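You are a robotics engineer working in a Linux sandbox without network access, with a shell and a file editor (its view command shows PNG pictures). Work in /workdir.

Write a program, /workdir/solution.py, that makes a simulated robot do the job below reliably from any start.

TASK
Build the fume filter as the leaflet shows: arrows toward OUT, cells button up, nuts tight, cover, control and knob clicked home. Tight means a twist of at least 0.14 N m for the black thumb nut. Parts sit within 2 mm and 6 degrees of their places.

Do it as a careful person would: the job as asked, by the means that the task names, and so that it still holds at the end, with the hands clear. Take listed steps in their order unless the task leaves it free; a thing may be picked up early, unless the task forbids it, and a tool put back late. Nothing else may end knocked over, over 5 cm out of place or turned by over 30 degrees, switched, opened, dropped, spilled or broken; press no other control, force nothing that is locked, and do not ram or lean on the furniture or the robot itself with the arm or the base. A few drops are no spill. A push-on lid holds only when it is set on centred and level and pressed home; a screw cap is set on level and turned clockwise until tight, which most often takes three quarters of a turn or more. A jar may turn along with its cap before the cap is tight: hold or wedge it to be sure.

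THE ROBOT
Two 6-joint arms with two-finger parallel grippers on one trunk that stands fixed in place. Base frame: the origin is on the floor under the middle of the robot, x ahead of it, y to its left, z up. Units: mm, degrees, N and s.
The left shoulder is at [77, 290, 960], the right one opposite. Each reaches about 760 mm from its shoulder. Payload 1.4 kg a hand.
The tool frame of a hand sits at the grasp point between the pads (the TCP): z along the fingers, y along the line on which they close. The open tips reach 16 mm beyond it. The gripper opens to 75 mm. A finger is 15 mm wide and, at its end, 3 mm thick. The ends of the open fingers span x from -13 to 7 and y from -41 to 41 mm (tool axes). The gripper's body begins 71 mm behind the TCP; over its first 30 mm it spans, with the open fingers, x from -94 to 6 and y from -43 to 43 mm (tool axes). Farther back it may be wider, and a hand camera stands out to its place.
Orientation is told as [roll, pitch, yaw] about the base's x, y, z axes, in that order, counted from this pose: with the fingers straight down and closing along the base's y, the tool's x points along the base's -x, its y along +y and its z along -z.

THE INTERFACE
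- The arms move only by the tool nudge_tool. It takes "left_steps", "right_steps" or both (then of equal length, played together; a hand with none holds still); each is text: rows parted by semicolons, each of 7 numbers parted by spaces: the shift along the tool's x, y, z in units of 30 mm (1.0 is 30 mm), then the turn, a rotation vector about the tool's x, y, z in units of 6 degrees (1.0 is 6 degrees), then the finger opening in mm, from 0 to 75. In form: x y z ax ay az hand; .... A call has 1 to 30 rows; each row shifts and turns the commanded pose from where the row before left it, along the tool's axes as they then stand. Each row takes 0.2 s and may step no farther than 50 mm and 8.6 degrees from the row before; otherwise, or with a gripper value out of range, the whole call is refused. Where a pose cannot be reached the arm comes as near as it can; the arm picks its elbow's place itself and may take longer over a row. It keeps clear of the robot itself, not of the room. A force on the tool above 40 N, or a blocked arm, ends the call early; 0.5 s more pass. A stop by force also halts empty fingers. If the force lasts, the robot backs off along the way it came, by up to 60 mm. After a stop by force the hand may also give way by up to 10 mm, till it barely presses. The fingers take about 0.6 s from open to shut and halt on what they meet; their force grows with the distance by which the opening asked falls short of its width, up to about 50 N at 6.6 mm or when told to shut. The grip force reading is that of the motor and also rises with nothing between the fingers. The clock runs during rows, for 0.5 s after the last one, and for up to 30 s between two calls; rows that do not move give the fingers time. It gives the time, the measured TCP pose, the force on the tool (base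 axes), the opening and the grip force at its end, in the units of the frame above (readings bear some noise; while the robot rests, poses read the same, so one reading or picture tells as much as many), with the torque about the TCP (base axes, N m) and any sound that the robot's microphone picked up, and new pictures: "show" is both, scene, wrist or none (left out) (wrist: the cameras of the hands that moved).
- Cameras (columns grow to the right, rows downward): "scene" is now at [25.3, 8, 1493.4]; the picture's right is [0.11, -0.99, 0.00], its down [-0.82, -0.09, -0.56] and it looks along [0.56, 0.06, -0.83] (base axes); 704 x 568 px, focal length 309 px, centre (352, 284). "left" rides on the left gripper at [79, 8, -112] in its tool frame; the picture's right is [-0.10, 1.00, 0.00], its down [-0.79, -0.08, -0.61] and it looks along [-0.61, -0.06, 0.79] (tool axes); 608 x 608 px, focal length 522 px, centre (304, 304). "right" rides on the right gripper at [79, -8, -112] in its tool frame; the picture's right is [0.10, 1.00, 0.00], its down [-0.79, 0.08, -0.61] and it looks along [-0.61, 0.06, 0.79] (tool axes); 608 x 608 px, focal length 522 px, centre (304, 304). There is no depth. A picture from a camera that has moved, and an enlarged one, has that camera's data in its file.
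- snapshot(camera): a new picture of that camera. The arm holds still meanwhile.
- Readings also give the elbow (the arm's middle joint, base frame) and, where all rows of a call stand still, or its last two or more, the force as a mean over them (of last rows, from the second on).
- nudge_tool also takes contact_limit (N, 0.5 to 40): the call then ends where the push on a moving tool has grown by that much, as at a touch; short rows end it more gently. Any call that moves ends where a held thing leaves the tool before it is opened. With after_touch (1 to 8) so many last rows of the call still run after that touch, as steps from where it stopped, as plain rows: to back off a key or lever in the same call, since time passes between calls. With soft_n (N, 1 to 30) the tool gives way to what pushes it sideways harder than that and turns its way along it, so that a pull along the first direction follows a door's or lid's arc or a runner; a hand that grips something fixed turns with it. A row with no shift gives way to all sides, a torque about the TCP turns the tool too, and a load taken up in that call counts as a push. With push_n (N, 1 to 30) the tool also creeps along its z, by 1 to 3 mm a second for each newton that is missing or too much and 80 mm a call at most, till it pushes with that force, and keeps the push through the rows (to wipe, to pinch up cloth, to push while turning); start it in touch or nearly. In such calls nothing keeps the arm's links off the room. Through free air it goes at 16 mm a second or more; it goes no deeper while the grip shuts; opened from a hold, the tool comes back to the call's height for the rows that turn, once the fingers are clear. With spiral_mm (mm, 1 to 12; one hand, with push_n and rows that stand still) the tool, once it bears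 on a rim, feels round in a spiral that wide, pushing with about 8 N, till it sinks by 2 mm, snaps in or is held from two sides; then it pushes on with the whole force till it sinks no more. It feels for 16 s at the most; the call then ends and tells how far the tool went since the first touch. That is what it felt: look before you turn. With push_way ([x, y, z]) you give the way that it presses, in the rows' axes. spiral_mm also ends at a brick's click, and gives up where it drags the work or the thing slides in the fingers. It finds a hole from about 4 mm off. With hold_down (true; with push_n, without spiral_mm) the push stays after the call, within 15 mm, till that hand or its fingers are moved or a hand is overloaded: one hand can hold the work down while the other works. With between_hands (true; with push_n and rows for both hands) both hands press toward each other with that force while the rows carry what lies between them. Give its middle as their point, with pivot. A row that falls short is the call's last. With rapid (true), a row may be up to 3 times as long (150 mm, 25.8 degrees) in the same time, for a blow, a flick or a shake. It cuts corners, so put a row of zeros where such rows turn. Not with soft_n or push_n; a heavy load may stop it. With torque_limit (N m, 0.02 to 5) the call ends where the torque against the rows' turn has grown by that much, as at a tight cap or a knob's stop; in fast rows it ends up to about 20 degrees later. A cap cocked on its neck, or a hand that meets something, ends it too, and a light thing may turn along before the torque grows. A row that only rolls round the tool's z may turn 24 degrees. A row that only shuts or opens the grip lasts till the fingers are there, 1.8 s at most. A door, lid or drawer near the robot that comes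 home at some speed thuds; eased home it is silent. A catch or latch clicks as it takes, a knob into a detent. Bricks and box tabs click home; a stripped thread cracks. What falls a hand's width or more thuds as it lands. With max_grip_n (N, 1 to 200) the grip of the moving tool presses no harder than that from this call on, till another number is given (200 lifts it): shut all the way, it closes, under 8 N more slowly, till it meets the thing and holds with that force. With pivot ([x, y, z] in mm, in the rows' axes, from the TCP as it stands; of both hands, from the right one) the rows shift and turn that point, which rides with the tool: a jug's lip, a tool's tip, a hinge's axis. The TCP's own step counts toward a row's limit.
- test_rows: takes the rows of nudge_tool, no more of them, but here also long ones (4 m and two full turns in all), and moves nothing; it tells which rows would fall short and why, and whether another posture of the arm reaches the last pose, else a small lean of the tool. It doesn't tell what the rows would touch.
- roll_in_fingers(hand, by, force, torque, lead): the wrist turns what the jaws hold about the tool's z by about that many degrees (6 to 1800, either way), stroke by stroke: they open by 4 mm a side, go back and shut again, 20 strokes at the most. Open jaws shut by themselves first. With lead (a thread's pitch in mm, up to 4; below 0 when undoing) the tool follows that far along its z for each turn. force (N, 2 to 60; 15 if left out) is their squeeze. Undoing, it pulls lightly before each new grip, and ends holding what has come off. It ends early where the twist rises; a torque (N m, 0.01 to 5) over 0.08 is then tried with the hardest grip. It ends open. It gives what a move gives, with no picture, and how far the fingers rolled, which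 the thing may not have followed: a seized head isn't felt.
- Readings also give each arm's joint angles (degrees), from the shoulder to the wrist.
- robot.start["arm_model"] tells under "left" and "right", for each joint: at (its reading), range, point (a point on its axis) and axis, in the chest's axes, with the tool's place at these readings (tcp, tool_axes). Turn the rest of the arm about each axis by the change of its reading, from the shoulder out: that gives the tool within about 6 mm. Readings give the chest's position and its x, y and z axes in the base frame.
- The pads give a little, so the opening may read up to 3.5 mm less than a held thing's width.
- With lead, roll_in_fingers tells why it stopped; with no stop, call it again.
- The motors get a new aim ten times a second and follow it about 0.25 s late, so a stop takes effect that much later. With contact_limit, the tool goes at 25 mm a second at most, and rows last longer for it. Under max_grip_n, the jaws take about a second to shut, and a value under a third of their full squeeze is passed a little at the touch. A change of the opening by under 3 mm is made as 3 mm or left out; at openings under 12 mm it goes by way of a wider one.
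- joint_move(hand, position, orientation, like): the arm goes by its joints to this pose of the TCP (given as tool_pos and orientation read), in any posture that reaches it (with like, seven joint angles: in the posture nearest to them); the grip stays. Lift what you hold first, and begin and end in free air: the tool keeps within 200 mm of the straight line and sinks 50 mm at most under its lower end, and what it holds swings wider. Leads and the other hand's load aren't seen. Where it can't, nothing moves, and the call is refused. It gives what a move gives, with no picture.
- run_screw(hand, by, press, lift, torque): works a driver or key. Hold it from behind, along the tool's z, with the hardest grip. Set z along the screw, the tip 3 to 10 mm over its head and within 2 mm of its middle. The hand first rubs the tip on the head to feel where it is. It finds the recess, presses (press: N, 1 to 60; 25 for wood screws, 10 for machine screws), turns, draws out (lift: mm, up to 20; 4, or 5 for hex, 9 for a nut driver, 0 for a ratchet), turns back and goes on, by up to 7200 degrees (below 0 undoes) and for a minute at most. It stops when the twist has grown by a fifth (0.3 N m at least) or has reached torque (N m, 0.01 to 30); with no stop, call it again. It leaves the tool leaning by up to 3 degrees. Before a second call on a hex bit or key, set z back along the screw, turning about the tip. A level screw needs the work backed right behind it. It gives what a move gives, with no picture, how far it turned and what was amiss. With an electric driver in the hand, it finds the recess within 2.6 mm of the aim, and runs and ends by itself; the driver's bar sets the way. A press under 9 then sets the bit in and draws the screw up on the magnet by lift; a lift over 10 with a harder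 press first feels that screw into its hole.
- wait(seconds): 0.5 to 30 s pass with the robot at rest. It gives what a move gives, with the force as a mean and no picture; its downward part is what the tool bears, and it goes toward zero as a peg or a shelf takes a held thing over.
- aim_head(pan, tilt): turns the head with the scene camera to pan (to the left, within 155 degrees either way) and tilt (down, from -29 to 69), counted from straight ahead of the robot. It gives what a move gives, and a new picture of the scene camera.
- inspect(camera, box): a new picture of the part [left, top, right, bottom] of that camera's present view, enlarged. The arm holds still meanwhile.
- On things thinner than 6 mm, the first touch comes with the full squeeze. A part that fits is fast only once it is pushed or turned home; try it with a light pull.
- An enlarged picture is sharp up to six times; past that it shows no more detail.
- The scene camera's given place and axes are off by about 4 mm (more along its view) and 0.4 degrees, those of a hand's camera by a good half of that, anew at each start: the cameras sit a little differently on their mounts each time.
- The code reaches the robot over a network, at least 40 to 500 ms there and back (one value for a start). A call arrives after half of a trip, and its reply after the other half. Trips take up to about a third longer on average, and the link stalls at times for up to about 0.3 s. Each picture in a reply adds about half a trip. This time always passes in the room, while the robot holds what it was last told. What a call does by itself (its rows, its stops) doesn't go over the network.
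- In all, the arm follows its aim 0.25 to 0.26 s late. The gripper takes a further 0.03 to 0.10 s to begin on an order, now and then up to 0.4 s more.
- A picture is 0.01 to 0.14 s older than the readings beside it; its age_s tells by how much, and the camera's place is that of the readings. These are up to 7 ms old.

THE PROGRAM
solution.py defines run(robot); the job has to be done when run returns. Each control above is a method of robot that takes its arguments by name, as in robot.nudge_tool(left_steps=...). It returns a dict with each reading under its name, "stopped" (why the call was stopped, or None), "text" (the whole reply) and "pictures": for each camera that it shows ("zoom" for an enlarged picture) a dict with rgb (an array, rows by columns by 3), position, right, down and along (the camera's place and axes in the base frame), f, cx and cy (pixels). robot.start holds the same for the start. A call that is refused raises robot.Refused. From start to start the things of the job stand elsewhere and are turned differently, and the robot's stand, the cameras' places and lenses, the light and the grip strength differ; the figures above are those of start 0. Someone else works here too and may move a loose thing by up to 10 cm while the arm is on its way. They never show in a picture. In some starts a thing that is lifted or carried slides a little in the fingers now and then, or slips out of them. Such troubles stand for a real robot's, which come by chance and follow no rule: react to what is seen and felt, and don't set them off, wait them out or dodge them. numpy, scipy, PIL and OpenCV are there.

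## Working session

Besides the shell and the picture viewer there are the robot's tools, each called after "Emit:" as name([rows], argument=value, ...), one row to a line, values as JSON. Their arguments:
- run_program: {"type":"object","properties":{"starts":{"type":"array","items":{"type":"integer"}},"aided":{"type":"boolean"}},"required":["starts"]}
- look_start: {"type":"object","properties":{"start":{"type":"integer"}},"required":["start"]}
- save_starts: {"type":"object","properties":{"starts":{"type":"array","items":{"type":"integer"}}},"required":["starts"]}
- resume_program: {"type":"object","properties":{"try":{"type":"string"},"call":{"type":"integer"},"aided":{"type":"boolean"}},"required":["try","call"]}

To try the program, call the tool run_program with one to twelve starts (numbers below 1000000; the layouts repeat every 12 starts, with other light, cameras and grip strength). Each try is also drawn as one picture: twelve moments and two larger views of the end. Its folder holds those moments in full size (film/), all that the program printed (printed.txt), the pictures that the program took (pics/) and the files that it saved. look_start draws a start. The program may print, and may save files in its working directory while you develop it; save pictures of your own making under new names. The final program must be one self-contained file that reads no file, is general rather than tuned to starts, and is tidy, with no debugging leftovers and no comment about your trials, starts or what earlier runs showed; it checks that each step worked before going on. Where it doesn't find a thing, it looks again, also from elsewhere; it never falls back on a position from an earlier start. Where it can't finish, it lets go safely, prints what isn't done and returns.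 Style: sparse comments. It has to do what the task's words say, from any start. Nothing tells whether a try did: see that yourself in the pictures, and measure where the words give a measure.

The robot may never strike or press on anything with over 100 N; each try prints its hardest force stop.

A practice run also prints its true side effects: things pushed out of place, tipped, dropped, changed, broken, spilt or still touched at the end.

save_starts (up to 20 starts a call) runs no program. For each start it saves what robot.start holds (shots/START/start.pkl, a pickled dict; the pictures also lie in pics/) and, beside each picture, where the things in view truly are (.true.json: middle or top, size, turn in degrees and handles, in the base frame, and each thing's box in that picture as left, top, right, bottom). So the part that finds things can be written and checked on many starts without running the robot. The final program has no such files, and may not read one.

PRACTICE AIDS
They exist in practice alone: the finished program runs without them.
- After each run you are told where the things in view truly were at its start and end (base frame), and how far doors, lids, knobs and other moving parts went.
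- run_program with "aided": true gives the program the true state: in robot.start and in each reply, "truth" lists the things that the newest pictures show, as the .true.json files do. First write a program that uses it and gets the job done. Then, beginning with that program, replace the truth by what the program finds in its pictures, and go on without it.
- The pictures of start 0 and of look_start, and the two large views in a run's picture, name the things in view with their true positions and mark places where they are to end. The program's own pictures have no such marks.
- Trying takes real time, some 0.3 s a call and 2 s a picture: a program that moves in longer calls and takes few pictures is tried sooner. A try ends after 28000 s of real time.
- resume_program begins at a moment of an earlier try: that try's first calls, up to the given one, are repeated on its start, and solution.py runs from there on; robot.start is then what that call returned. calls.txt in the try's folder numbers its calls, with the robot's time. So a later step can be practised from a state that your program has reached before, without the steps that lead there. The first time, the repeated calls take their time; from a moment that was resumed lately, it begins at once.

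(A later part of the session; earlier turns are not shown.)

```bash
cd /workdir; cat src/c_see.py src/d_find.py; cat dev/dbg.py dev/sum.sh dev/log.sh
```

```text
# ---------------------------------------------------------------- fitting outlines to pictures

def camera_frame(picture):
    u, _, vt = np.linalg.svd(np.array([picture['right'], picture['down'], picture['along']], float).T)
    return frame(u @ vt, picture['position'])


class View:
    def __init__(self, picture, camera):
        self.rgb, self.camera, self.f = picture['rgb'], camera, picture['f']
        self.centre = np.array([picture['cx'], picture['cy']]) - 0.5
        self.size = np.array(self.rgb.shape[1::-1])
        self.tone = cv2.GaussianBlur(np.log(self.rgb.astype(np.float32) + 15), (0, 0), 1.0)
        self.gx, self.gy = (cv2.Sobel(self.tone, -1, i, 1 - i) / 8 for i in (1, 0))
        self.noise = max(float(np.median(norm(self.gx[::3, ::3], axis=2))), 0.003)

    def project(self, P):
        d = apply(inv(self.camera.world), P)
        return self.centre + self.f * d[..., :2] / np.maximum(d[..., 2:], 1), d[..., 2]

    def on_level(self, u, z):
        C = self.camera.world
        u = np.asarray(u, float)
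        ray = np.concatenate([(u - self.centre) / self.f, np.ones(u.shape[:-1] + (1,))], -1) @ C[:3, :3].T
        return C[:3, 3] + ray * (z - C[2, 3]) / np.minimum(ray[..., 2:], -0.02)

    def inside(self, u, margin=4):
        return ((u > margin) & (u < self.size - 1 - margin)).all(-1)

    def contour(self, node, others):
        """The edge samples of node that this view should show."""
        W, eye = node.world, self.camera.world[:3, 3]
        E = node.shape.edges
        look = apply(inv(W), eye) - E[:, :3]
        a, b = (look * E[:, 6:9]).sum(1) > 0, (look * E[:, 9:12]).sum(1) > 0
        E = E[(a != b) | (a & (E[:, 12] > 0))]
        u, depth = self.project(apply(W, E[:, :3]))
        E = E[self.inside(u) & (depth > 20)]
        for other in [node] + [o for o in others if o is not node]:
            if len(E):
                A = inv(other.world)
                grow = -0.2 if other is node else other.grow
                E = E[~other.shape.hides(apply(A, eye), apply(A @ W, E[:, :3]), grow)]
        return E

    def normals(self, node, E):
        W = node.world
        P = apply(W, E[:, :3])
        u, depth = self.project(P)
        t = self.project(P + 0.01 * E[:, 3:6] @ W[:3, :3].T)[0] - u
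        t /= norm(t, axis=1, keepdims=True) + 1e-12
        return P, u, np.c_[-t[:, 1], t[:, 0]], depth

    def match(self, u, n, spread):
        """For each sample the offset along n to the likeliest picture edge, and its weight."""
        reach = int(min(2.5 * spread.max() + 2, 45))
        s = np.arange(-reach, reach + 1, dtype=np.float32)
        at = (u[:, None] + n[:, None] * s[:, None]).astype(np.float32)
        gx, gy = (cv2.remap(g, at, None, cv2.INTER_LINEAR) for g in (self.gx, self.gy))
        nx, ny = (n[:, k, None, None].astype(np.float32) for k in (0, 1))
        across, along = norm(gx * nx + gy * ny, axis=2), norm(gy * nx - gx * ny, axis=2)
        a, b, c = across[:, :-2], across[:, 1:-1], across[:, 2:]
        peak = (b > a) & (b >= c)
        where = s[1:-1] + np.where(peak, (a - c) / (2 * np.minimum(a - 2 * b + c, -1e-9)), 0)
        power = np.maximum(b - 1.5 * along[:, 1:-1], 0) / (3 * self.noise)
        w = peak * power ** 2 / (1 + power ** 2) * np.minimum(power / 5, 1) ** 0.3
        w = w * np.exp(-0.5 * (where / spread[:, None]) ** 2)
        total = (w * w).sum(1)
        return (w * w * where).sum(1) / (total + 1e-12), w.max(1)

    def support(self, node, others, slack=0.45):
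        """The share of the node's expected edges that the picture shows, and their number."""
        E = self.contour(node, others)
        if not len(E):
            return 0.0, 0
        _, u, n, depth = self.normals(node, E)
        return float(self.match(u, n, np.maximum(slack * self.f / depth, 1.0))[1].mean()), len(E)

    def likeness(self, badge, W, others):
        """How well the picture agrees with the badge of a part at W; None where it is not shown."""
        P, eye = apply(W, badge.points).reshape(-1, 3), self.camera.world[:3, 3]
        u, depth = self.project(P)
        shown = self.inside(u) & (depth > 20)
        for other in others:
            A = inv(other.world)
            shown &= ~other.shape.hides(apply(A, eye), apply(A, P), other.grow)
        if shown.mean() < 0.95 or angle(W[:3, :3] @ badge.normal, eye - P.mean(0)) > 72:
            return None
        return badge.rate(cv2.remap(self.tone, u.reshape(*U.shape, 2).astype(np.float32), None, cv2.INTER_LINEAR))

    def orient(self, part, others):
        """Of the poses with the part's outline, takes the one that its badge has spoken for most so far.
        Tells whether that matters."""
        if not part.votes:
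            return False
        scores = [self.likeness(part.kind.badge, part.world @ A, others) for _, A in part.votes]
        top = max(s or 0 for s in scores)
        votes = [(0.7 * v + (0 if s is None else s - max(0.4, top - 0.15)), A) for s, (v, A) in zip(scores, part.votes)]
        _, best = max(votes, key=lambda o: o[0] + 0.02 * (part.world @ o[1])[2, 2] + 0.002 * np.trace(o[1]))
        dbg.say('  badge', part.kind.name, [s and round(float(s), 2) for s in scores]) if np.trace(best) < 3.9 else None  #D
        part.T, part.votes = part.T @ best, [(v, inv(best) @ A) for v, A in votes]
        return not any(np.allclose(best, twin) for twin in part.kind.twins)

    def best_shift(self, u, n, reach):
        """The shift in pixels that lays the samples on the most edges of their direction."""
        k = max(1, int(reach / 12))
        J = np.dstack([(self.gx ** 2).sum(2), (self.gx * self.gy).sum(2), (self.gy ** 2).sum(2)])
        power = J[..., 0] + J[..., 2]
        J = np.dstack([J[..., 0] - J[..., 2], 2 * J[..., 1]]) / (power + (5 * self.noise) ** 2)[..., None]
        J = cv2.GaussianBlur(J, (0, 0), max(k * 0.8, 1.0))
        g = np.arange(-(reach // k) * k, reach + 1, k)
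        X = np.clip(u[:, 0, None, None] + g + 0.5, 0, self.size[0] - 1).astype(int)
        Y = np.clip(u[:, 1, None, None] + g[:, None] + 0.5, 0, self.size[1] - 1).astype(int)
        way = np.c_[n[:, 0] ** 2 - n[:, 1] ** 2, 2 * n[:, 0] * n[:, 1]]
        score = (np.maximum(np.einsum('nyxc,nc->nyx', J[Y, X], way), 0) ** 1.5).mean(0)
        score *= 1 - 0.15 * (g ** 2 + g[:, None] ** 2) / reach ** 2
        y, x = np.unravel_index(score.argmax(), score.shape)
        return np.array([g[x], g[y]], float), float(score.max())


def fit(views, seen, free, others, spreads, prior=None):
    """Moves the free nodes (node: six sigmas or a covariance) till the edges of the seen ones lie on the
    pictures. Spreads are the search widths of the rounds, in mm. Returns each free node's covariance."""
    nodes = list(free)
    prior = {n: n.T for n in nodes} | (prior or {})
    stiff = block_diag(*(np.linalg.inv(c if np.ndim(c) == 2 else np.diag(np.square(c))) for c in free.values()))
    for k, spread in enumerate(spreads):
        if k % 3 == 0:
            samples = [(v, s, v.contour(s, others)) for v in views for s in seen]
        H = stiff.copy()
        g = stiff @ np.concatenate([offset(n.T, prior[n]) for n in nodes])
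        for v, s, E in samples:
            if len(E) < 3:
                continue
            P, u, n, depth = v.normals(s, E)
            scale = v.f / depth
            r, w = v.match(u, n, np.maximum(spread * scale, 0.8))
            w = w / (0.4 ** 2 + (0.15 * scale) ** 2 + (0.6 * spread * scale) ** 2)
            G = scale[:, None] * np.c_[n, -(n * (u - v.centre)).sum(1) / v.f] @ v.camera.world[:3, :3].T
            J = np.zeros((len(E), len(g)))
            for sign, chain in ((1, s.chain()), (-1, v.camera.chain())):
                for node in set(chain) & set(nodes):
                    A = node.parent.world[:3, :3] if node.parent else np.eye(3)
                    i = 6 * nodes.index(node)
                    J[:, i:i + 6] += sign * np.c_[G @ A, DEG * np.cross(P - node.world[:3, 3], G) @ A]
            H += J.T @ (J * w[:, None])
            g += J.T @ (w * r)
        for node, x in zip(nodes, np.linalg.solve(H, g).reshape(-1, 6)):
            node.T = moved(node.T, x)
    C = np.linalg.inv(H)
    return {n: C[6 * i:6 * i + 6, 6 * i:6 * i + 6] for i, n in enumerate(nodes)}


# ---------------------------------------------------------------- finding parts

# log(red / green), log(blue / green) and the range of log brightness, all against the table's
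PAINTS = {'grey': (0.17, -0.22, -0.5, 0.9), 'slate': (0.10, -0.08, -2.0, -0.1), 'black': (0.16, -0.15, -2.5, -0.15),
          'navy': (0.01, 0.14, -1.5, -0.1), 'blue': (-0.28, 0.35, -1.8, 0.3), 'green': (-0.50, -0.72, -1.8, 0.4),
          'teal': (-0.87, -0.19, -1.8, 0.5), 'red': (1.25, -0.23, -1.8, 0.5), 'orange': (0.87, -1.0, -1.8, 0.6),
          'yellow': (0.38, -1.55, -1.5, 0.8), 'purple': (0.45, 0.42, -1.5, 0.6)}
ON_TABLE = (1.5, 1.5, 0.05, 0.1, 0.1, 2.0)


def silhouette(view, shape, T, mask, corner=(0, 0)):
    for s in shape.solids:
        u, depth = view.project(apply(T, s.corners))
        if (depth > 5).sum() > 2:
            hull = cv2.convexHull(np.clip((u[depth > 5] - corner) * 8, -1e5, 1e5).round().astype(np.int32))
            cv2.fillConvexPoly(mask, hull, 1, shift=3)
    return mask


def covered(view, nodes):
    mask = np.zeros(view.rgb.shape[:2], np.uint8)
    for node in nodes:
        silhouette(view, node.shape, node.world, mask)
    return mask


def swell(mask, by):
    return cv2.dilate(mask.astype(np.uint8), cv2.getStructuringElement(cv2.MORPH_ELLIPSE, (2 * by + 1,) * 2))


def rests(kind, toppled):
    """The ways in which a kind can lie on the table, as turns from upright."""
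    ways = [np.eye(4)]
    if toppled and kind is not BASE:
        ways.append(turn(1, 90))
        if kind in (COVER, CONTROL):
            ways.append(turn(0, 90))
        if kind is HOOD:
            ways = [np.eye(4), turn(0, 166), turn(0, 46), turn(1, 90)]
    return ways


class Finder:
    """Tells the table from the parts in one view, and looks for parts of a kind."""

    def __init__(self, view, level, arms):
        self.view, self.level, self.arms = view, level, arms
        tone = np.log(cv2.GaussianBlur(view.rgb.astype(np.float32), (0, 0), 1.0) + 8)
        hue = np.dstack([tone[..., 0] - tone[..., 1], tone[..., 2] - tone[..., 1], tone.mean(2)])
        self.blind = swell(covered(view, arms), 6) > 0
        ground = view.on_level(np.dstack(np.indices(self.blind.shape)[::-1]), level)
        near = (abs(ground[..., 0] - 530) < 200) & (abs(ground[..., 1]) < 420) & ~self.blind
        sample = hue[near] if near.sum() > 2000 else hue.reshape(-1, 3)
        self.hue = hue - np.median(sample, axis=0)
        self.table = np.exp(-(norm(self.hue[..., :2], axis=2) / 0.085) ** 4) * (self.hue[..., 2] > -1.3)
        self.table[self.blind] = 0
        self.bare = self.table * np.clip((self.hue[..., 2] + 0.7) / 0.4, 0.25, 1)

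    def paint(self, name):
        a, b, dark, bright = PAINTS[name]
        strong = np.hypot(a, b) > 0.4
        start = np.array(PAINTS['grey'][:2]) * (name != 'blue') if strong else np.zeros(2)
        way, d = np.array([a, b]) - start, self.hue[..., :2] - start
        t = np.clip(d @ way / (way @ way), 0.45 if strong else 0.85, 1.5 if strong else 1.3)
        width = 0.05 + 0.17 * t * norm(way)
        like = np.exp(-(norm(d - t[..., None] * way, axis=2) / width) ** 4)
        lit = (self.hue[..., 2] > dark) & (self.hue[..., 2] < bright)
        return (like * lit * (1 - self.bare) * ~self.blind).astype(np.float32)

    def merit(self, part, paint, known):
        """How well the view bears out a part at its pose; 0 where it speaks against it."""
        eye = self.view.camera.world[:3, 3]
        others = [k for k in known if k is not part]
        nearer = [k for k in others if norm(k.world[:3, 3] - eye) < norm(part.world[:3, 3] - eye)]
        body = covered(self.view, [part])
        shown = (body > 0) & ~self.blind & (covered(self.view, nearer) == 0)
        rim = (swell(body, 5) > swell(body, 2)) & ~self.blind & (swell(covered(self.view, others), 2) == 0)
        if shown.sum() < max(0.3 * body.sum(), 20) or not rim.any():
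            return 0.0
        edges, _ = self.view.support(part, others + self.arms, 1.0)
        own, bare, spill = paint[shown].mean(), self.bare[shown].mean(), paint[rim].mean()
        if own < 0.12 or bare > 0.3 or spill > 0.45 or edges < 0.3 or self.table[rim].mean() < 0.15:
            return 0.0
        return max(edges + 0.5 * min(own, 0.6) - 1.5 * bare - spill + 0.2 * self.table[rim].mean(), 0.0)

    def guesses(self, kind, paint, known, toppled):
        view = self.view
        taken = swell(covered(view, known), 1) > 0
        fresh = paint * ~taken
        gain = (fresh + 0.25 * (1 - self.table - fresh) * ~(taken | self.blind) - self.bare).astype(np.float32)
        blobs = cv2.morphologyEx((fresh > 0.5).astype(np.uint8), cv2.MORPH_OPEN, np.ones((2, 2), np.uint8))
        _, _, stats, centres = cv2.connectedComponentsWithStats(swell(blobs, 2))
        found = []
        for (left, top, w, h, area), centre in zip(stats[1:], centres[1:]):
            x, y, _ = view.on_level(centre, self.level + kind.size[2] / 2)
            scale = view.f / view.project(np.array([x, y, self.level]))[1]
            least = np.prod(np.sort(kind.size)[:2]) * scale ** 2
            if not (200 < x < 860 and abs(y) < 620 and 0.25 * least < area < 60 * least):
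                continue
            if self.table[max(top - 4, 0):top + h + 4, max(left - 4, 0):left + w + 4].mean() < 0.08:
                continue
            pad = int(kind.shape.radius * scale * 1.3) + 8
            region = [cv2.copyMakeBorder(m, *[2 * pad] * 4, cv2.BORDER_CONSTANT)
                      [top:top + h + 4 * pad, left:left + w + 4 * pad] for m in (gain, fresh)]
            for k, rest in enumerate(rests(kind, toppled)):
                span = 1 if kind.is_round and k == 0 else 360 if kind in (BASE, CONTROL, HOOD) else 180
                trials = []
                for yaw in range(0, span, 10):
                    T = resting(kind, turn(2, yaw) @ rest, x, y, self.level)
                    at = view.project(T[:3, 3])[0]
                    body = silhouette(view, kind.shape, T, np.zeros((2 * pad + 1,) * 2, np.uint8), at - pad)
                    score = sum(sign * cv2.matchTemplate(m, t.astype(np.float32), cv2.TM_CCORR) for sign, m, t in
                                ((1, region[0], body), (-0.7, region[1], swell(body, 4) - swell(body, 1))))
                    _, best, _, (u, v) = cv2.minMaxLoc(score)
                    T[:3, 3] = view.on_level((left + u - pad, top + v - pad), T[2, 3])
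                    trials.append((best / body.sum() * body.sum() ** 0.3, T))
                value = np.array([t[0] for t in trials])
                found += [trials[i] for i in np.argsort(-value)
                          if value[i] > 0 and value[i] >= max(value[i - 1], value[(i + 1) % len(value)])][:4]
        return [T for _, T in sorted(found, key=lambda t: -t[0])[:10]]

    def find(self, kind, known, toppled):
        """The best part of this kind that is not among the known ones, or None."""
        paint = self.paint(kind.colour)
        best, mark = None, 0.45
        for T in self.guesses(kind, paint, known, toppled):
            part = Part(kind, T)
            fit([self.view], [part], {part: (4, 4, 0.05, 0.1, 0.1, 8)}, known + self.arms, (3, 2, 2, 1.5, 1, 0.7))
            clash = any(k.shape.distance(apply(inv(k.world), T[None, :3, 3]))[0] < 0 for k in known)
            merit = 0 if clash else self.merit(part, paint, known)
            if merit > mark:
                best, mark = part, merit
        if best:
            best.merit = mark
        return best


import pickle, time, traceback, os
np.set_printoptions(precision=1, suppress=True, linewidth=200)
NAMES={'filter base':BASE,'filter grille':GRILLE,'dust filter':DUST,'pleated filter':PLEATED,'carbon cartridge':CARBON,'filter fan':FAN,'filter hood':HOOD,'damper ring':RING,'battery cell':CELL,'black thumb nut':NUT,'cell cover':COVER,'speed control':CONTROL,'speed knob':KNOB}
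class Rec:
    def __init__(s, robot):
        s.robot = robot; s.start = robot.start; s.Refused = robot.Refused; s.n = 0; s.last = robot.start; s.truth = robot.start.get('truth'); s.calls = []; s.shots = []
    def __getattr__(s, name):
        f = getattr(s.robot, name)
        def call(**kw):
            r = f(**kw); s.n += 1
            if 'time_s' in r: s.last = r
            if r.get('truth'): s.truth = r['truth']
            if r.get('pictures'): s.shots.append({c: {**p, 'rgb': cv2.imencode('.jpg', p['rgb'], [1, 97, cv2.IMWRITE_JPEG_SAMPLING_FACTOR, cv2.IMWRITE_JPEG_SAMPLING_FACTOR_444])[1]} for c, p in r['pictures'].items()})
            s.calls.append((name, kw, {k: v for k, v in r.items() if k not in ('pictures',)}))
            extra = [l for l in r['text'].split('\n') if not l.startswith(('left_', 'right_', 'time_s', 'chest', 'head pan', 'stops so far', 'left joints', 'right joints'))]
            if extra and name not in ('snapshot', 'inspect', 'aim_head'): dbg.say('   >', name, ' | '.join(extra)[:400])
            return r
        return call
class dbg:
    f = None; robot = None; k = 0; t0 = time.time(); base = 0
    @classmethod
    def say(c, *a):
        if c.f is None: c.f = open('log.txt', 'w')
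        print('%4d %5.0f' % (c.robot.n + c.base, c.robot.last['time_s']) if c.robot else '', *[('%.2f' % v if isinstance(v, float) else v) for v in a], file=c.f, flush=True)
    @staticmethod
    def overlay(v, nodes, others):
        im = (255 * (v.rgb / 255.) ** .7).astype(np.uint8)
        for nd in nodes:
            E = v.contour(nd, others)
            if not len(E): continue
            _, u, n, _ = v.normals(nd, E)
            for a, b in zip(u, n):
                t = np.array([b[1], -b[0]]) * 1.2
                cv2.line(im, tuple(((a - t) * 16).astype(int).tolist()), tuple(((a + t) * 16).astype(int).tolist()), (255, 255, 0), 1, cv2.LINE_AA, 4)
        return im
    @classmethod
    def save(c, name, im):
        cv2.imwrite('%s_%04d.jpg' % (name, c.robot.n + c.base), im[:, :, ::-1], [1, 88])
    @classmethod
    def survey(c, B, v):
        c.save('s', c.overlay(v, B.parts, B.parts)); c.say('survey level', B.level, 'missing', [k.name for k in B.missing()], 'real %.0f' % (time.time() - c.t0))
    @classmethod
    def look(c, B, arm, views, seen, others, support, prior):
        c.save('l', np.hstack([c.overlay(v, seen, others) for v in views]))
        c.say('  look', arm.side[0], offset(prior[arm.hand], arm.hand.T), ' '.join('%s:%.2f%s' % (p.kind.name[:4], s[0], '' if norm(offset(prior[p], p.T)) < 2 else offset(prior[p], p.T)) for p, s in support.items()))
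    @classmethod
    def seat(c, B, part, seat):
        msg = ''
        T = c.robot.truth or []
        b = [t for t in T if t['name'] == 'filter base']
        if b:
            W = shift(*b[0]['centre'][:2], 740) @ turn(2, b[0]['yaw']); m = [t for t in T if NAMES.get(t['name']) is part.kind]
            if m:
                t = min(m, key=lambda t: norm(apply(inv(W), t['centre']) - seat[:3, 3]))
                msg = ('true', apply(inv(W), t['centre']), 'yaw', t['yaw'] - b[0]['yaw'], 'tilt', t['tilt'], t['foot_top_z'])
        c.say('SEAT', part.kind.name, seat[:3, 3], offset(seat, inv(B.base.world) @ part.world), *msg, 'real %.0f' % (time.time() - c.t0))
    @classmethod
    def state(c, B):
        ref = lambda p: None if p.parent is None else 'base' if p.parent is B.base else [a.hand for a in B.arms].index(p.parent)
        skip = ('robot', 'hand', 'fingers', 'camera', 'load', 'wide', 'reply')
        return dict(parts=[(p.kind.name, ref(p), {k: v for k, v in vars(p).items() if k not in ('kind', 'parent', 'shape')}) for p in B.parts],
                    arms=[({k: v for k, v in vars(a).items() if k not in skip}, a.camera.T, a.hand.T, [f.T for f in a.fingers]) for a in B.arms],
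                    rest={k: v for k, v in vars(B).items() if k not in ('robot', 'arms', 'parts', 'base', 'whole', 'steps')})
    @classmethod
    def mark(c, B, tag=''):
        pickle.dump(c.state(B), open('m_%04d.pkl' % (c.robot.n + c.base), 'wb')); c.say('MARK', tag)
    @classmethod
    def restore(c, B, path):
        S = pickle.load(open(path, 'rb')); S = S.get('S', S); kinds = {k.name: k for k in KIT}; B.parts = []; c.base = int(path[-8:-4])
        for name, ref, v in S['parts']:
            p = Part(kinds[name], None); vars(p).update(v); B.parts.append(p)
            if p.kind is BASE: B.base = p
        for p, (_, ref, _) in zip(B.parts, S['parts']):
            p.parent = None if ref is None else B.base if ref == 'base' else B.arms[ref].hand
            if ref in (0, 1): B.arms[ref].load = p
        for a, (v, C, H, F) in zip(B.arms, S['arms']):
            vars(a).update(v); a.camera.T = C; a.hand.T = H
            for f, T in zip(a.fingers, F): f.T = T
        vars(B).update(S['rest'])
def recorded(f, tag):
    def g(B, *a, **kw):
        S = dbg.state(B); n = dbg.robot.n + dbg.base; dbg.robot.shots = []
        args = [('arm', B.arms.index(x)) if x in B.arms else ('part', B.parts.index(x)) if x in B.parts else ('v', x) for x in [tuple(v) if isinstance(v, np.ndarray) and v.ndim == 1 else v.tolist() if isinstance(v, np.ndarray) else v for v in a]]
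        try: return f(B, *a, **kw)
        finally: pickle.dump(dict(S=S, args=args, kw=kw, shots=dbg.robot.shots, truth=dbg.robot.truth), open('%s_%04d.pkl' % (tag, n + 1 if tag == 'k' else dbg.robot.n + dbg.base), 'wb'))
    return g
def run(robot):
    Bench.look = recorded(Bench.look, 'k'); Bench.survey = recorded(Bench.survey, 'v')
    dbg.robot = robot = Rec(robot)
    if robot.start['time_s'] > 1:
        robot.start = {**pickle.load(open('/workdir/shots/0/start.pkl', 'rb')), **{k: v for k, v in robot.start.items() if k != 'pictures'}}
    try: go(robot)
    except Exception: dbg.say(traceback.format_exc()); print(traceback.format_exc()[-300:])
    finally: pickle.dump(robot.calls, open('calls.pkl', 'wb'))
#!/bin/bash
# usage: sum.sh runNNN [extra grep]   short log of every start of a run
for d in /workdir/runs/${1}_start*; do echo "== $(basename $d)"; grep -E "CHANGED|Failed|Error|aside|stage|SEAT|stall|missing \['|tight|${2:-zzzz}" $d/log.txt | sed 's/\.0,/,/g; s/\.0\]/]/g; s/  */ /g; s/; the commanded.*//; s/real .*//; s/SEAT \([a-z ]*\)\[[^]]*\]/S \1/' | cut -c1-${W:-125}; done
#!/bin/bash
# usage: log.sh [run-suffix] [from-call] [grep -v pattern]
d=$(ls -d /workdir/runs/*${1} | tail -1); echo $d
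awk -v a=${2:-0} '$1+0>=a || $1+0==0' $d/log.txt | grep -Ev "${3:-  look}" | cut -c1-${W:-170}
```

Emit:
run_program(starts=[2,4,5,6], aided=true)

```text
start 2: the program ran to its end; ended at 2443 s after 1537 calls; force stops 0; side effects: none; picture: runs/036_start2/film.png
truly, at the start (base frame, mm): filter base middle [559.0, 47.0, 780.0], turned -99.0 degrees; filter grille middle [500.0, 342.0, 765.0], turned -66.0 degrees; dust filter middle [570.0, 190.0, 765.0], turned -121.0 degrees; pleated filter middle [601.0, 322.0, 765.0], turned -121.0 degrees; carbon cartridge middle [391.0, 270.0, 765.0], turned -58.0 degrees; carbon cartridge middle [669.0, 209.0, 765.0], turned -75.0 degrees; filter fan middle [560.0, 258.0, 765.0], turned -56.0 degrees; filter grille middle [650.0, 163.0, 765.0], turned -103.0 degrees; filter hood middle [621.0, -162.0, 764.0], turned -96.0 degrees; damper ring middle [520.0, -99.0, 744.0], turned -92.0 degrees; battery cell middle [386.0, 54.0, 758.0], turned -75.0 degrees; damper ring middle [517.0, -172.0, 744.0], turned -114.0 degrees; battery cell middle [401.0, 99.0, 758.0], turned -72.0 degrees; black thumb nut middle [643.0, -320.0, 747.0], turned -113.0 degrees; black thumb nut middle [553.0, -314.0, 747.0], turned -124.0 degrees; cell cover middle [444.0, -223.0, 752.0], turned -106.0 degrees
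truly, at the end (base frame, mm): filter base middle [417.0, -45.0, 780.0], turned -137.0 degrees; filter grille middle [468.0, -12.0, 771.0], turned -137.0 degrees; dust filter middle [457.0, -22.0, 771.0], turned -137.0 degrees; pleated filter middle [441.0, -36.0, 771.0], turned -137.0 degrees; carbon cartridge middle [424.0, -52.0, 771.0], turned -137.0 degrees; carbon cartridge middle [410.0, -65.0, 771.0], turned -137.0 degrees; filter grille middle [380.0, -92.0, 771.0], turned -137.0 degrees; filter hood middle [425.0, -52.0, 790.0], turned -137.0 degrees; damper ring middle [454.0, -84.0, 805.0], turned -33.0 degrees; battery cell middle [407.0, 9.0, 764.0], turned -13.0 degrees; damper ring middle [396.0, -21.0, 805.0], turned -130.0 degrees; battery cell middle [425.0, 27.0, 764.0], turned -14.0 degrees; black thumb nut middle [395.0, -21.0, 815.0], turned -102.0 degrees; black thumb nut middle [453.0, -83.0, 815.0], turned -78.0 degrees; cell cover middle [416.0, 18.0, 773.0], turned -137.0 degrees; speed control middle [354.0, -41.0, 761.0], turned 43.0 degrees
The filter is built.

start 4: the program ran to its end; ended at 877 s after 508 calls; force stops 0; side effects: none; picture: runs/036_start4/film.png
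truly, at the start (base frame, mm): filter base middle [594.0, 56.0, 780.0], turned -97.0 degrees; filter grille middle [531.0, 347.0, 765.0], turned -98.0 degrees; dust filter middle [450.0, 196.0, 765.0], turned -66.0 degrees; pleated filter middle [496.0, 443.0, 765.0], turned -59.0 degrees; carbon cartridge middle [459.0, 316.0, 765.0], turned -94.0 degrees; carbon cartridge middle [561.0, 201.0, 765.0], turned -118.0 degrees; filter fan middle [676.0, 247.0, 765.0], turned -85.0 degrees; filter grille middle [606.0, 326.0, 765.0], turned -72.0 degrees; filter hood middle [646.0, -138.0, 764.0], turned -64.0 degrees; damper ring middle [485.0, -123.0, 744.0], turned -105.0 degrees; battery cell middle [368.0, 94.0, 758.0], turned -114.0 degrees; damper ring middle [527.0, -125.0, 744.0], turned -98.0 degrees; battery cell middle [475.0, 134.0, 758.0], turned -121.0 degrees; black thumb nut middle [521.0, -217.0, 747.0], turned -60.0 degrees; black thumb nut middle [571.0, -297.0, 747.0], turned -91.0 degrees; cell cover middle [451.0, -276.0, 752.0], turned -88.0 degrees
truly, at the end (base frame, mm): filter base middle [438.0, -44.0, 780.0], turned -134.0 degrees; filter grille middle [487.0, -9.0, 771.0], turned -134.0 degrees; dust filter middle [476.0, -19.0, 771.0], turned -134.0 degrees; pleated filter middle [461.0, -35.0, 771.0], turned -135.0 degrees; carbon cartridge middle [445.0, -52.0, 771.0], turned -134.0 degrees; carbon cartridge middle [431.0, -65.0, 771.0], turned -134.0 degrees; filter fan middle [678.0, 209.0, 750.0], turned 91.0 degrees; filter grille middle [404.0, -94.0, 771.0], turned -134.0 degrees; filter hood middle [646.0, -138.0, 764.0], turned -64.0 degrees; damper ring middle [486.0, -169.0, 744.0], turned -106.0 degrees; battery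 cell middle [368.0, 94.0, 758.0], turned -114.0 degrees; damper ring middle [527.0, -125.0, 744.0], turned -98.0 degrees; battery cell middle [475.0, 134.0, 758.0], turned -121.0 degrees; black thumb nut middle [521.0, -217.0, 747.0], turned -60.0 degrees; black thumb nut middle [571.0, -297.0, 747.0], turned -91.0 degrees; cell cover middle [451.0, -276.0, 752.0], turned -88.0 degrees
Stopped: the fan cannot be reached
Not done: fan, cell, cell, cell cover, speed control, hood, damper ring, damper ring, thumb nut, thumb nut, knob

start 5: the program ran to its end; ended at 2437 s after 1435 calls; force stops 1, the hardest at 40 N; side effects: none; picture: runs/036_start5/film.png
truly, at the start (base frame, mm): filter base middle [555.0, 21.0, 780.0], turned -59.0 degrees; filter grille middle [588.0, 335.0, 765.0], turned -75.0 degrees; dust filter middle [414.0, 207.0, 765.0], turned -108.0 degrees; pleated filter middle [658.0, 330.0, 765.0], turned -87.0 degrees; carbon cartridge middle [455.0, 289.0, 765.0], turned -56.0 degrees; carbon cartridge middle [560.0, 242.0, 765.0], turned -96.0 degrees; filter fan middle [666.0, 181.0, 765.0], turned -74.0 degrees; filter grille middle [735.0, 252.0, 765.0], turned -65.0 degrees; filter hood middle [692.0, -213.0, 764.0], turned -94.0 degrees; damper ring middle [501.0, -140.0, 744.0], turned -108.0 degrees; battery cell middle [557.0, 156.0, 758.0], turned -57.0 degrees; damper ring middle [575.0, -174.0, 744.0], turned -72.0 degrees; battery cell middle [473.0, 159.0, 758.0], turned -120.0 degrees; black thumb nut middle [576.0, -280.0, 747.0], turned -65.0 degrees; black thumb nut middle [398.0, -313.0, 747.0], turned -65.0 degrees; cell cover middle [469.0, -318.0, 752.0], turned -77.0 degrees
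truly, at the end (base frame, mm): filter base middle [429.0, -42.0, 780.0], turned -136.0 degrees; filter grille middle [394.0, -91.0, 771.0], turned -137.0 degrees; filter hood middle [437.0, -50.0, 790.0], turned -136.0 degrees; damper ring middle [466.0, -80.0, 805.0], turned -56.0 degrees; damper ring middle [408.0, -20.0, 805.0], turned -56.0 degrees; black thumb nut middle [407.0, -19.0, 815.0], turned 24.0 degrees; black thumb nut middle [466.0, -80.0, 815.0], turned -117.0 degrees; cell cover middle [427.0, 21.0, 773.0], turned 44.0 degrees; speed control middle [366.0, -40.0, 761.0], turned 44.0 degrees; speed knob middle [366.0, -40.0, 774.0], turned -50.0 degrees; scrap tray middle [605.0, 600.0, 754.0], turned -90.0 degrees
The filter is built.

start 6: the program ran to its end; ended at 2371 s after 1509 calls; force stops 0; side effects: none; picture: runs/036_start6/film.png
truly, at the start (base frame, mm): filter base middle [605.0, 55.0, 780.0], turned -97.0 degrees; filter grille middle [474.0, 361.0, 765.0], turned -69.0 degrees; dust filter middle [490.0, 116.0, 765.0], turned -81.0 degrees; pleated filter middle [577.0, 353.0, 765.0], turned -107.0 degrees; carbon cartridge middle [419.0, 252.0, 765.0], turned -88.0 degrees; carbon cartridge middle [686.0, 193.0, 765.0], turned -65.0 degrees; filter fan middle [543.0, 296.0, 765.0], turned -81.0 degrees; filter grille middle [692.0, 268.0, 765.0], turned -114.0 degrees; filter hood middle [725.0, -200.0, 764.0], turned -87.0 degrees; battery cell middle [533.0, 222.0, 758.0], turned -82.0 degrees; damper ring middle [487.0, -241.0, 744.0], turned -129.0 degrees; battery cell middle [419.0, 142.0, 758.0], turned -97.0 degrees; black thumb nut middle [562.0, -154.0, 747.0], turned -104.0 degrees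; black thumb nut middle [467.0, -368.0, 747.0], turned -62.0 degrees; cell cover middle [381.0, -202.0, 752.0], turned -65.0 degrees; speed control middle [388.0, -121.0, 755.0], turned -90.0 degrees
truly, at the end (base frame, mm): filter base middle [430.0, -42.0, 780.0], turned -134.0 degrees; filter grille middle [396.0, -92.0, 771.0], turned -133.0 degrees; filter hood middle [437.0, -50.0, 790.0], turned -134.0 degrees; damper ring middle [406.0, -21.0, 805.0], turned -21.0 degrees; damper ring middle [469.0, -79.0, 805.0], turned 73.0 degrees; black thumb nut middle [406.0, -20.0, 815.0], turned 56.0 degrees; black thumb nut middle [467.0, -78.0, 815.0], turned 39.0 degrees; cell cover middle [424.0, 20.0, 773.0], turned 47.0 degrees; speed control middle [366.0, -43.0, 761.0], turned 47.0 degrees; speed knob middle [366.0, -43.0, 774.0], turned -49.0 degrees; scrap tray middle [605.0, 600.0, 754.0], turned -90.0 degrees
The filter is built.
```

```bash
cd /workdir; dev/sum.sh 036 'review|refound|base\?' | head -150
```

```text
== 036_start2
 16 15 aside speed control [442. -78.4 739.9] [ 440. -320. 739.9] right
 51 72 aside knob [413.8 -28.1 737. ] [ 515. -260. 736.9] right
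 83 128 aside damper ring [527.9 -98.2 733.9] [ 500. -365. 733.9] right
 199 318 stall [ 1.2 -0.4 19. -0.1 0.1 0. ] [ 0.1 1.8 1.8 -2.3 -0.4 -0.4] [0.33, -0.81, 7.27]
 214 337 S grille  [ 0.1 -0. 0.4 -0.2 0.1 -0.1] true [-60.1 10.6 31. ] yaw 0.00 tilt 0 [746, 796] 
 237 374 stall [ 0.9 -1.1 19.7 -0.5 0.1 -0.1] [-0.1 2.5 1.1 -2.4 -0.5 -0.6] [-2.27, 1.81, 10.41]
 269 432 S grille  [-0.1 -0. -0.1 -0.1 0. -0. ] true [58.9 9.6 31. ] yaw -1.00 tilt 0 [746, 796] 
 308 486 S dust filter  [ 0.1 0. 0.4 -0.4 -0. 0. ] true [-45.1 10.7 31. ] yaw 0.00 tilt 0 [746, 796] 
 346 550 S pleated filter  [-0.1 -0.1 -0. -0.2 -0.3 -0.2] true [-22.5 10.3 31. ] yaw 0.00 tilt 0 [746, 796] 
 390 621 S carbon cartridge  [-0. 0. -0.3 -0.1 -0.1 0.1] true [ 0.9 9.2 31. ] yaw 0.00 tilt 0 [746, 796] 
 390 621 stage carbon cartridge [675.3 209.9 754.9] left 5.94 15.00 41.01
 450 713 S carbon cartridge  [-0.2 -0. 0.5 -0.4 -0. -0.1] true [19.3 10.3 31. ] yaw 0.00 tilt 0 [746, 796] 
 489 773 CHANGED the hood is not where it was
 496 783 base? 0 0.74 [-8.5 1.5 -0.5 0.1 -0.1 -1.4]
 496 783 stage fan [40.6 10. 31. ] right 7.60 50.00 9.81
 535 846 CHANGED stopped in row 7 (right hand): the held thing left the tool
 542 852 base? 0 0.74 [ 1.8 2.8 -0. 0. -0. -0.2]
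 543 852 refound fan [ 473.3 -154.6 754.9] [0. 0. 1.] 1.1929985 (array([ 473.5, -154.2, 754.9]), array([0., 0., 1.]), 1.32)
 593 944 CHANGED the hand does not come to its place
 612 969 base? 0 0.74 [ 1.2 1.4 0. 0.1 -0.1 -0.1]
 638 1009 S fan  [-0.2 0. 0.6 -0.6 -0.2 -0.1] true [40.1 9.9 31. ] yaw 0.00 tilt 0 [746, 796] 
 694 1113 S cell  [-0. 0.1 0.8 -0.1 -0.2 -0. ] true [-28.9 -47.2 24. ] yaw 124.00 tilt 0 [746, 781] 
 742 1195 S cell  [ 0. 0.1 0. -0. -0.1 -0. ] true [-54.3 -47.6 24. ] yaw 123.00 tilt 0 [746, 781] 
 784 1258 S cell cover  [-0.1 0. -0.3 0.6 -0.1 0.1] true [-42.4 -46.7 33. ] yaw 0.00 tilt 0 [761, 785] 
 813 1312 stall [-0.7 1.6 5.3 0.7 0.6 0.3] [-0.2 3.2 0.9 -2.8 -0.4 -0.3] [-1.59, -0.83, 9.42]
 823 1326 S speed control  [ 0.1 -0. -1.1 0. 0.3 0.1] true [ 43.8 -46.7 21. ] yaw 180.00 tilt 0 [746, 776] 
 866 1386 S hood  [-0.6 0.2 -0.1 0.8 -0. -0.2] true [-0.7 9.2 50. ] yaw -1.00 tilt 0 [767, 814] 
 909 1446 S damper ring  [ 0.2 -0. -1.8 -0. -0. 0. ] true [-0. 50.9 65. ] yaw 104.00 tilt 0 [801, 809] 
 957 1512 S damper ring  [-0.3 -0.4 0.2 -0. 0.1 -0. ] true [ -1.4 -32.5 65. ] yaw 10.00 tilt 0 [801, 809] 
1009 1590 S thumb nut  [-0.1 -0.1 0.4 0.2 -0. 0. ] true [-0.2 51.6 81. ] yaw 74.00 tilt 0 [814, 827] 
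1218 1931 S thumb nut  [ 0.4 -0.3 0. -0. 0.1 -0. ] true [ 0.5 52.3 75. ] yaw 59.00 tilt 0 [808, 821] 
1218 1931 stage thumb nut [ 650.6 -322.1 736.4] right 3.05 22.07 30.01
1277 2024 S thumb nut  [-0. -0.2 -0.6 0.2 -0. -0. ] true [ -0.2 -31.8 81. ] yaw 42.00 tilt 0 [814, 827] 
1491 2366 S thumb nut  [ 0.3 -0. -0.1 0. 0. -0. ] true [ -0.3 -32.6 75. ] yaw 35.00 tilt 0 [808, 822] 
1519 2417 stall [ 0.1 1.1 6.1 0.6 -0.3 0.2] [-0.3 3. 1.4 -3. -0.8 -0.5] [-0.89, 0.86, 10.86]
1529 2433 S knob  [ 0.2 -0.1 1.1 0. 0.2 0. ] 
1536 2442 base? 0 0.69 [-0.7 1.4 -0.3 0. 0. -0.2]
1537 2442 review [('hood', 0.73), ('cell cover', 0.92), ('knob', 0.84), ('thumb nut', 0.91), ('thumb nut', 0.87)]
== 036_start4
 16 15 aside speed control [ 395.5 -107.3 742.2] [ 425. -200. 742.2] right
 47 70 aside damper ring [ 486. -123.4 736.2] [ 485. -170. 736.2] right
 73 113 aside knob [425.3 -43.3 739.2] [ 440. -350. 739.2] right
 167 275 S grille  [ 0.1 -0. 0.4 -0.2 -0.4 -0.2] true [-59.4 9.9 31. ] yaw 0.00 tilt 0 [746, 796] 
 197 333 stall [ 0.1 -0.8 18.6 -0.3 0. 0. ] [-0.1 2.2 1.3 -2.4 -0.5 -0.5] [-1.56, 0.78, 6.72]
 209 353 S grille  [-0.2 -0. 0.4 -0.1 -0.4 -0.2] true [59.4 11.3 31. ] yaw 0.00 tilt 0 [746, 796] 
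 256 446 stall [ 0.5 -0.1 18.8 -0.2 -0.2 -0.4] [-0.1 2.5 1.4 -2.5 -0.3 -0.3] [2.25, -1.57, 10.3]
 265 461 S dust filter  [ 0. -0. -0.4 -0.1 0. 0.1] true [-44.4 10. 31. ] yaw 0.00 tilt 0 [746, 796] 
 277 483 CHANGED stopped in row 11 (left hand): the held thing left the tool
 287 492 base? 0 0.68 [ 1. 0.6 -0.3 0. -0.1 -0.3]
 288 492 refound pleated filter [462.2 477.9 744.2] [-1. -0. -0.] 1.173312 (array([462.1, 478. , 744.2]), array([-1., -0., -0
 288 492 stage pleated filter [462.1 478. 744.2] left 4.18 50.00 0.06
 293 505 CHANGED the pleated filter faces another way
 301 515 base? 0 0.68 [ 0. 0. -0. 0. -0. 0.]
 301 515 stage pleated filter [461.6 478.5 744.2] left 8.84 50.00 30.06
 333 573 stage pleated filter [439.4 452.3 757.2] left 5.50 24.00 0.00
 370 651 CHANGED stopped in row 8 (left hand): the held thing left the tool
 380 664 base? 0 0.68 [ 0. 0. 0. 0. -0. 0.]
 381 664 refound pleated filter [441.3 429.9 757.2] [ 0. -0. 1.] 1.1621773 (array([441.2, 429.8, 757.2]), array([-0., 0., 1.]
 414 721 S pleated filter  [ 0. -0. 0.7 -0.4 0. -0.3] true [-22.5 10.3 31. ] yaw -1.00 tilt 0 [746, 796] 
 448 778 S carbon cartridge  [ 0. -0. 0.2 -0.2 0. -0. ] true [ 0.9 10.6 31. ] yaw 0.00 tilt 0 [746, 796] 
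 484 838 S carbon cartridge  [ 0.1 -0.1 -0.2 0.1 -0.3 0.4] true [20. 9.6 31. ] yaw 0.00 tilt 0 [746, 796] 
 484 838 stage fan [673. 249.6 757.2] left 5.79 20.00 40.99
 496 859 CHANGED stopped in row 8 (left hand): the held thing left the tool
 503 867 base? 0 0.71 [ 1.7 -0.4 -0.3 0.1 -0.1 -0.1]
 504 867 refound fan [676.1 210.8 742.2] [-1. 0. -0.] 1.1191522 (array([676.2, 211.2, 742.2]), array([-1., 0., -0.]), 1.29)
== 036_start5
 16 15 aside knob [378.5 -12.5 745.3] [ 425. -200. 745.3] right
 49 74 aside speed control [387.5 -66.8 748.3] [ 500. -215. 748.3] right
 139 228 stall [ 0.3 -1.2 19.2 0. -0.2 -0.2] [-0.2 2. 1.7 -2.3 -0.7 -0.7] [0.27, -0.24, 7.03]
 151 250 S grille  [ 0.1 -0. 0.4 -0.4 0.1 0.1] true [-59.2 10.9 31. ] yaw 0.00 tilt 0 [746, 796] 
 151 250 stage grille [740.7 257.8 763.3] left 12.70 10.00 49.02
 224 370 S grille  [-0. -0. -0.4 -0.2 0. -0. ] true [59.6 8.9 31. ] yaw 0.00 tilt 0 [746, 796] 
 262 439 stall [-0.2 -1.1 18.1 -0.2 -0.2 -0. ] [-0.2 2.3 1.6 -2.4 -0.5 -0.6] [2.22, -1.66, 10.1]
 271 453 S dust filter  [ 0. -0.1 -0.3 -0.2 -0. 0.4] true [-45.1 9.3 31. ] yaw 0.00 tilt 0 [746, 796] 
 318 539 stall [-1. -0.5 18. -0.1 -0.1 -0.3] [-0.2 2.8 1. -2.7 -0.5 -0.4] [-3.18, 2.24, 8.92]
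 326 554 S pleated filter  [-0. -0.1 12.7 0. -0. -0.4] true [-23.2 6.8 44. ] yaw 0.00 tilt 10 [755, 813] 
 351 590 S pleated filter  [ 0. -0. 0.2 -0.2 0.1 -0.1] true [-23.1 11. 31. ] yaw 0.00 tilt 0 [746, 796] 
 383 640 S carbon cartridge  [-0.1 -0. 0.2 -0.1 -0.6 0.2] true [ 0.2 9.9 31. ] yaw 0.00 tilt 0 [746, 796] 
 423 708 S carbon cartridge  [-0.1 -0. 0.3 -0.3 0.3 -0.2] true [19.3 10.3 31. ] yaw -1.00 tilt 0 [746, 796] 
 423 708 stage fan [670.6 186.2 763.3] left 6.15 20.00 45.00
 501 837 S fan  [-0.2 0. 0.4 -0.3 -0.5 -0.1] true [39.8 10.6 31. ] yaw 0.00 tilt 0 [746, 796] 
 544 908 S cell  [-0. -0.2 0.2 0.4 -0. -0. ] true [-29.8 -46.9 24. ] yaw 64.00 tilt 0 [746, 781] 
 589 982 S cell  [-0. -0. -1.2 0.1 -0.5 0. ] true [-55.3 -47.8 24. ] yaw 105.00 tilt 0 [746, 781] 
 632 1058 S cell cover  [-0.3 0.1 -0.4 0.2 -0.5 0.3] true [-42.5 -46.6 33. ] yaw 180.00 tilt 0 [761, 785] 
 681 1154 CHANGED stopped in row 5 (right hand): the force on the tool passed its limit at 40 N (the readings are from after 
 701 1187 base? 0 0.71 [-0.1 2.5 -0.8 0.2 -0.1 0.2]
 751 1280 S speed control  [ 0.1 0.1 -0.7 -0.1 0.2 0.1] 
 751 1280 stage hood [ 696.6 -209. 761.8] right 13.55 60.00 48.56
 846 1438 S hood  [ 0.1 0.8 1.6 -1.5 0.1 -0.3] true [-0.5 10.6 50. ] yaw 0.00 tilt 0 [767, 814] 
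 888 1502 S damper ring  [ 0. -0.1 -1. 0. 0. -0. ] true [ 0.2 51.6 65. ] yaw 70.00 tilt 0 [801, 809] 
 930 1569 S damper ring  [-0. -0.3 -0.5 -0.1 -0. 0. ] true [ -0.6 -32.5 65. ] yaw 79.00 tilt 0 [801, 809] 
 969 1629 S thumb nut  [-0.8 -0.1 -0.3 0.2 -0.2 0. ] true [-0.5 52.3 81. ] yaw 24.00 tilt 0 [814, 827] 
1165 1974 S thumb nut  [ 0. -0. -0. 0.2 0.1 0. ] true [ 1.1 51.6 75. ] yaw 18.00 tilt 0 [809, 822] 
1198 2034 S thumb nut  [-0.1 -0.2 -0.9 0.2 -0.1 -0. ] true [ 0.3 -32.6 81. ] yaw 164.00 tilt 0 [814, 827] 
1400 2382 S thumb nut  [ 0.1 -0.1 -0.1 0.1 0.1 -0. ] true [ -0.2 -31.8 75. ] yaw 160.00 tilt 0 [809, 822] 
1427 2426 S knob  [ 0.1 0. 1.8 0.1 0.2 -0. ] true [ 43.9 -45.2 34. ] yaw 86.00 tilt 0 [767, 781] 
1434 2435 base? 0 0.65 [ 0.6 2.1 -0.1 0.1 -0. -0.2]
1435 2435 review [('hood', 0.66), ('cell cover', 0.89), ('knob', 0.8), ('thumb nut', 0.91), ('thumb nut', 0.86)]
== 036_start6
 16 14 aside speed control [ 385.1 -121.9 750.5] [ 425. -290. 750.5] right
 46 62 aside knob [415.9 -22.6 747.5] [ 455. -185. 747.5] right
 73 104 aside dust filter [486.7 116.3 765.5] [425. 430. 765.5] left
 174 260 S grille  [-0.3 -0. -0. -0.2 -0.6 -0.4] true [-59.2 9.5 31. ] yaw 0.00 tilt 0 [746, 796] 
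 174 260 stage grille [688.9 269. 765.5] left 8.48 10.00 35.99
 247 369 S grille  [-0.4 -0. 0.3 -0.4 0.1 -0.1] true [59.6 10.3 31. ] yaw 0.00 tilt 0 [746, 796] 
 284 425 S dust filter  [-0. 0. 0.1 -0.5 -0. -0.4] true [-44.4 10. 31. ] yaw 0.00 tilt 0 [746, 796] 
 311 467 S pleated filter  [ 0.1 -0.1 -0.1 -0.3 0.1 -0.1] true [-22.5 10.3 31. ] yaw 0.00 tilt 0 [746, 796] 
 338 505 S carbon cartridge  [ 0.1 -0. 0.5 -0.3 -0.1 0.1] true [ 0.9 10.6 31. ] yaw 0.00 tilt 0 [746, 796] 
 338 505 stage carbon cartridge [683.1 193.6 765.5] left 7.51 15.00 53.09
 405 611 S carbon cartridge  [-0. -0.1 -0.4 -0.2 -0.2 -0.3] true [20. 9.6 31. ] yaw 0.00 tilt 0 [746, 796] 
 456 699 CHANGED the hand does not come to its place
 478 730 base? 0 0.71 [-0.4 -1.6 -0.6 0. -0.1 0.1]
 527 811 S fan  [-0.3 -0. 0.4 -0.3 -0.2 -0.5] true [40.5 9.9 31. ] yaw 0.00 tilt 0 [746, 796] 
 566 874 S cell  [ 0.1 0.3 1.5 -0.3 0.1 -0. ] true [-29.1 -46.2 24. ] yaw 97.00 tilt 0 [746, 781] 
 602 925 S cell  [-0. -0.1 -0.4 0.2 -0.4 0. ] true [-55.3 -47.8 24. ] yaw 72.00 tilt 0 [746, 781] 
 651 1005 S cell cover  [-0.1 -0. -0.1 0.5 0. -0. ] true [-41.1 -46.7 33. ] yaw 180.00 tilt 0 [761, 785] 
 679 1050 S speed control  [ 0.1 0. -1.2 0.3 0.5 0.2] 
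 679 1050 stage hood [ 725.8 -201.6 764. ] right 12.65 60.00 52.58
 756 1173 stall [ 1.3 -2.3 3.9 -0.2 -0.5 -0. ] [-0.3 1.9 2. -2.3 -1. -0.6] [-1.33, 0.15, 6.22]
 770 1202 S hood  [-0.4 0. 2.2 0. 0.6 -0.4] true [-0.5 10.6 50. ] yaw 0.00 tilt 0 [767, 814] 
 784 1225 S hood  [-0.2 0.3 2.3 0.8 0.4 -0.5] true [-0.5 10.6 50. ] yaw 0.00 tilt 0 [767, 814] 
 802 1248 S hood  [ 0.1 0.6 2.6 0.9 0.6 -1.1] true [-0.5 10.6 50. ] yaw 0.00 tilt 0 [767, 814] 
 802 1248 CHANGED the hood is not home
 809 1257 base? 0 0.67 [-0.5 -2.5 -0.3 0. 0. -0.7]
 859 1330 S hood  [-0.3 0. 1.2 0. 0. 0. ] true [-1.2 9.9 50. ] yaw 0.00 tilt 0 [767, 814] 
 905 1393 S damper ring  [-0.1 -0.5 -0.1 0. 0. -0. ] true [-1.2 51.6 65. ] yaw 21.00 tilt 0 [801, 809] 
 905 1393 stage damper ring [ 613.9 -114.6 744.5] right 5.17 18.05 29.99
 968 1502 S damper ring  [ 0. -0. -0.1 -0. -0. 0. ] true [ -0.6 -32.5 65. ] yaw 127.00 tilt 0 [801, 809] 
1001 1552 S thumb nut  [ 0. 0.2 -2.2 -0.1 -0.2 -0. ] true [ 1.1 51.6 81. ] yaw 178.00 tilt 0 [814, 827] 
1211 1896 S thumb nut  [ 0.1 -0.2 0. 0. 0.1 0. ] true [ 0. 52.3 75. ] yaw 172.00 tilt 0 [809, 822] 
1248 1955 S thumb nut  [ 0.2 -0.3 0.6 0.1 0.2 0. ] true [ 0.7 -31.8 81. ] yaw 197.00 tilt 0 [814, 827] 
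1466 2306 S thumb nut  [-0.1 -0.2 0.1 -0. 0.1 0. ] true [ 0.8 -32.5 75. ] yaw 190.00 tilt 0 [809, 822] 
1501 2361 S knob  [ 0.1 -0.1 1.2 -0. 0.1 0. ] true [ 45.2 -45.3 34. ] yaw 85.00 tilt 0 [767, 781] 
1508 2370 base? 0 0.67 [ 0.1 1.1 -0. -0. -0. -0. ]
1509 2370 review [('hood', 0.71), ('cell cover', 0.89), ('knob', 0.89), ('thumb nut', 0.9), ('thumb nut', 0.88)]
```

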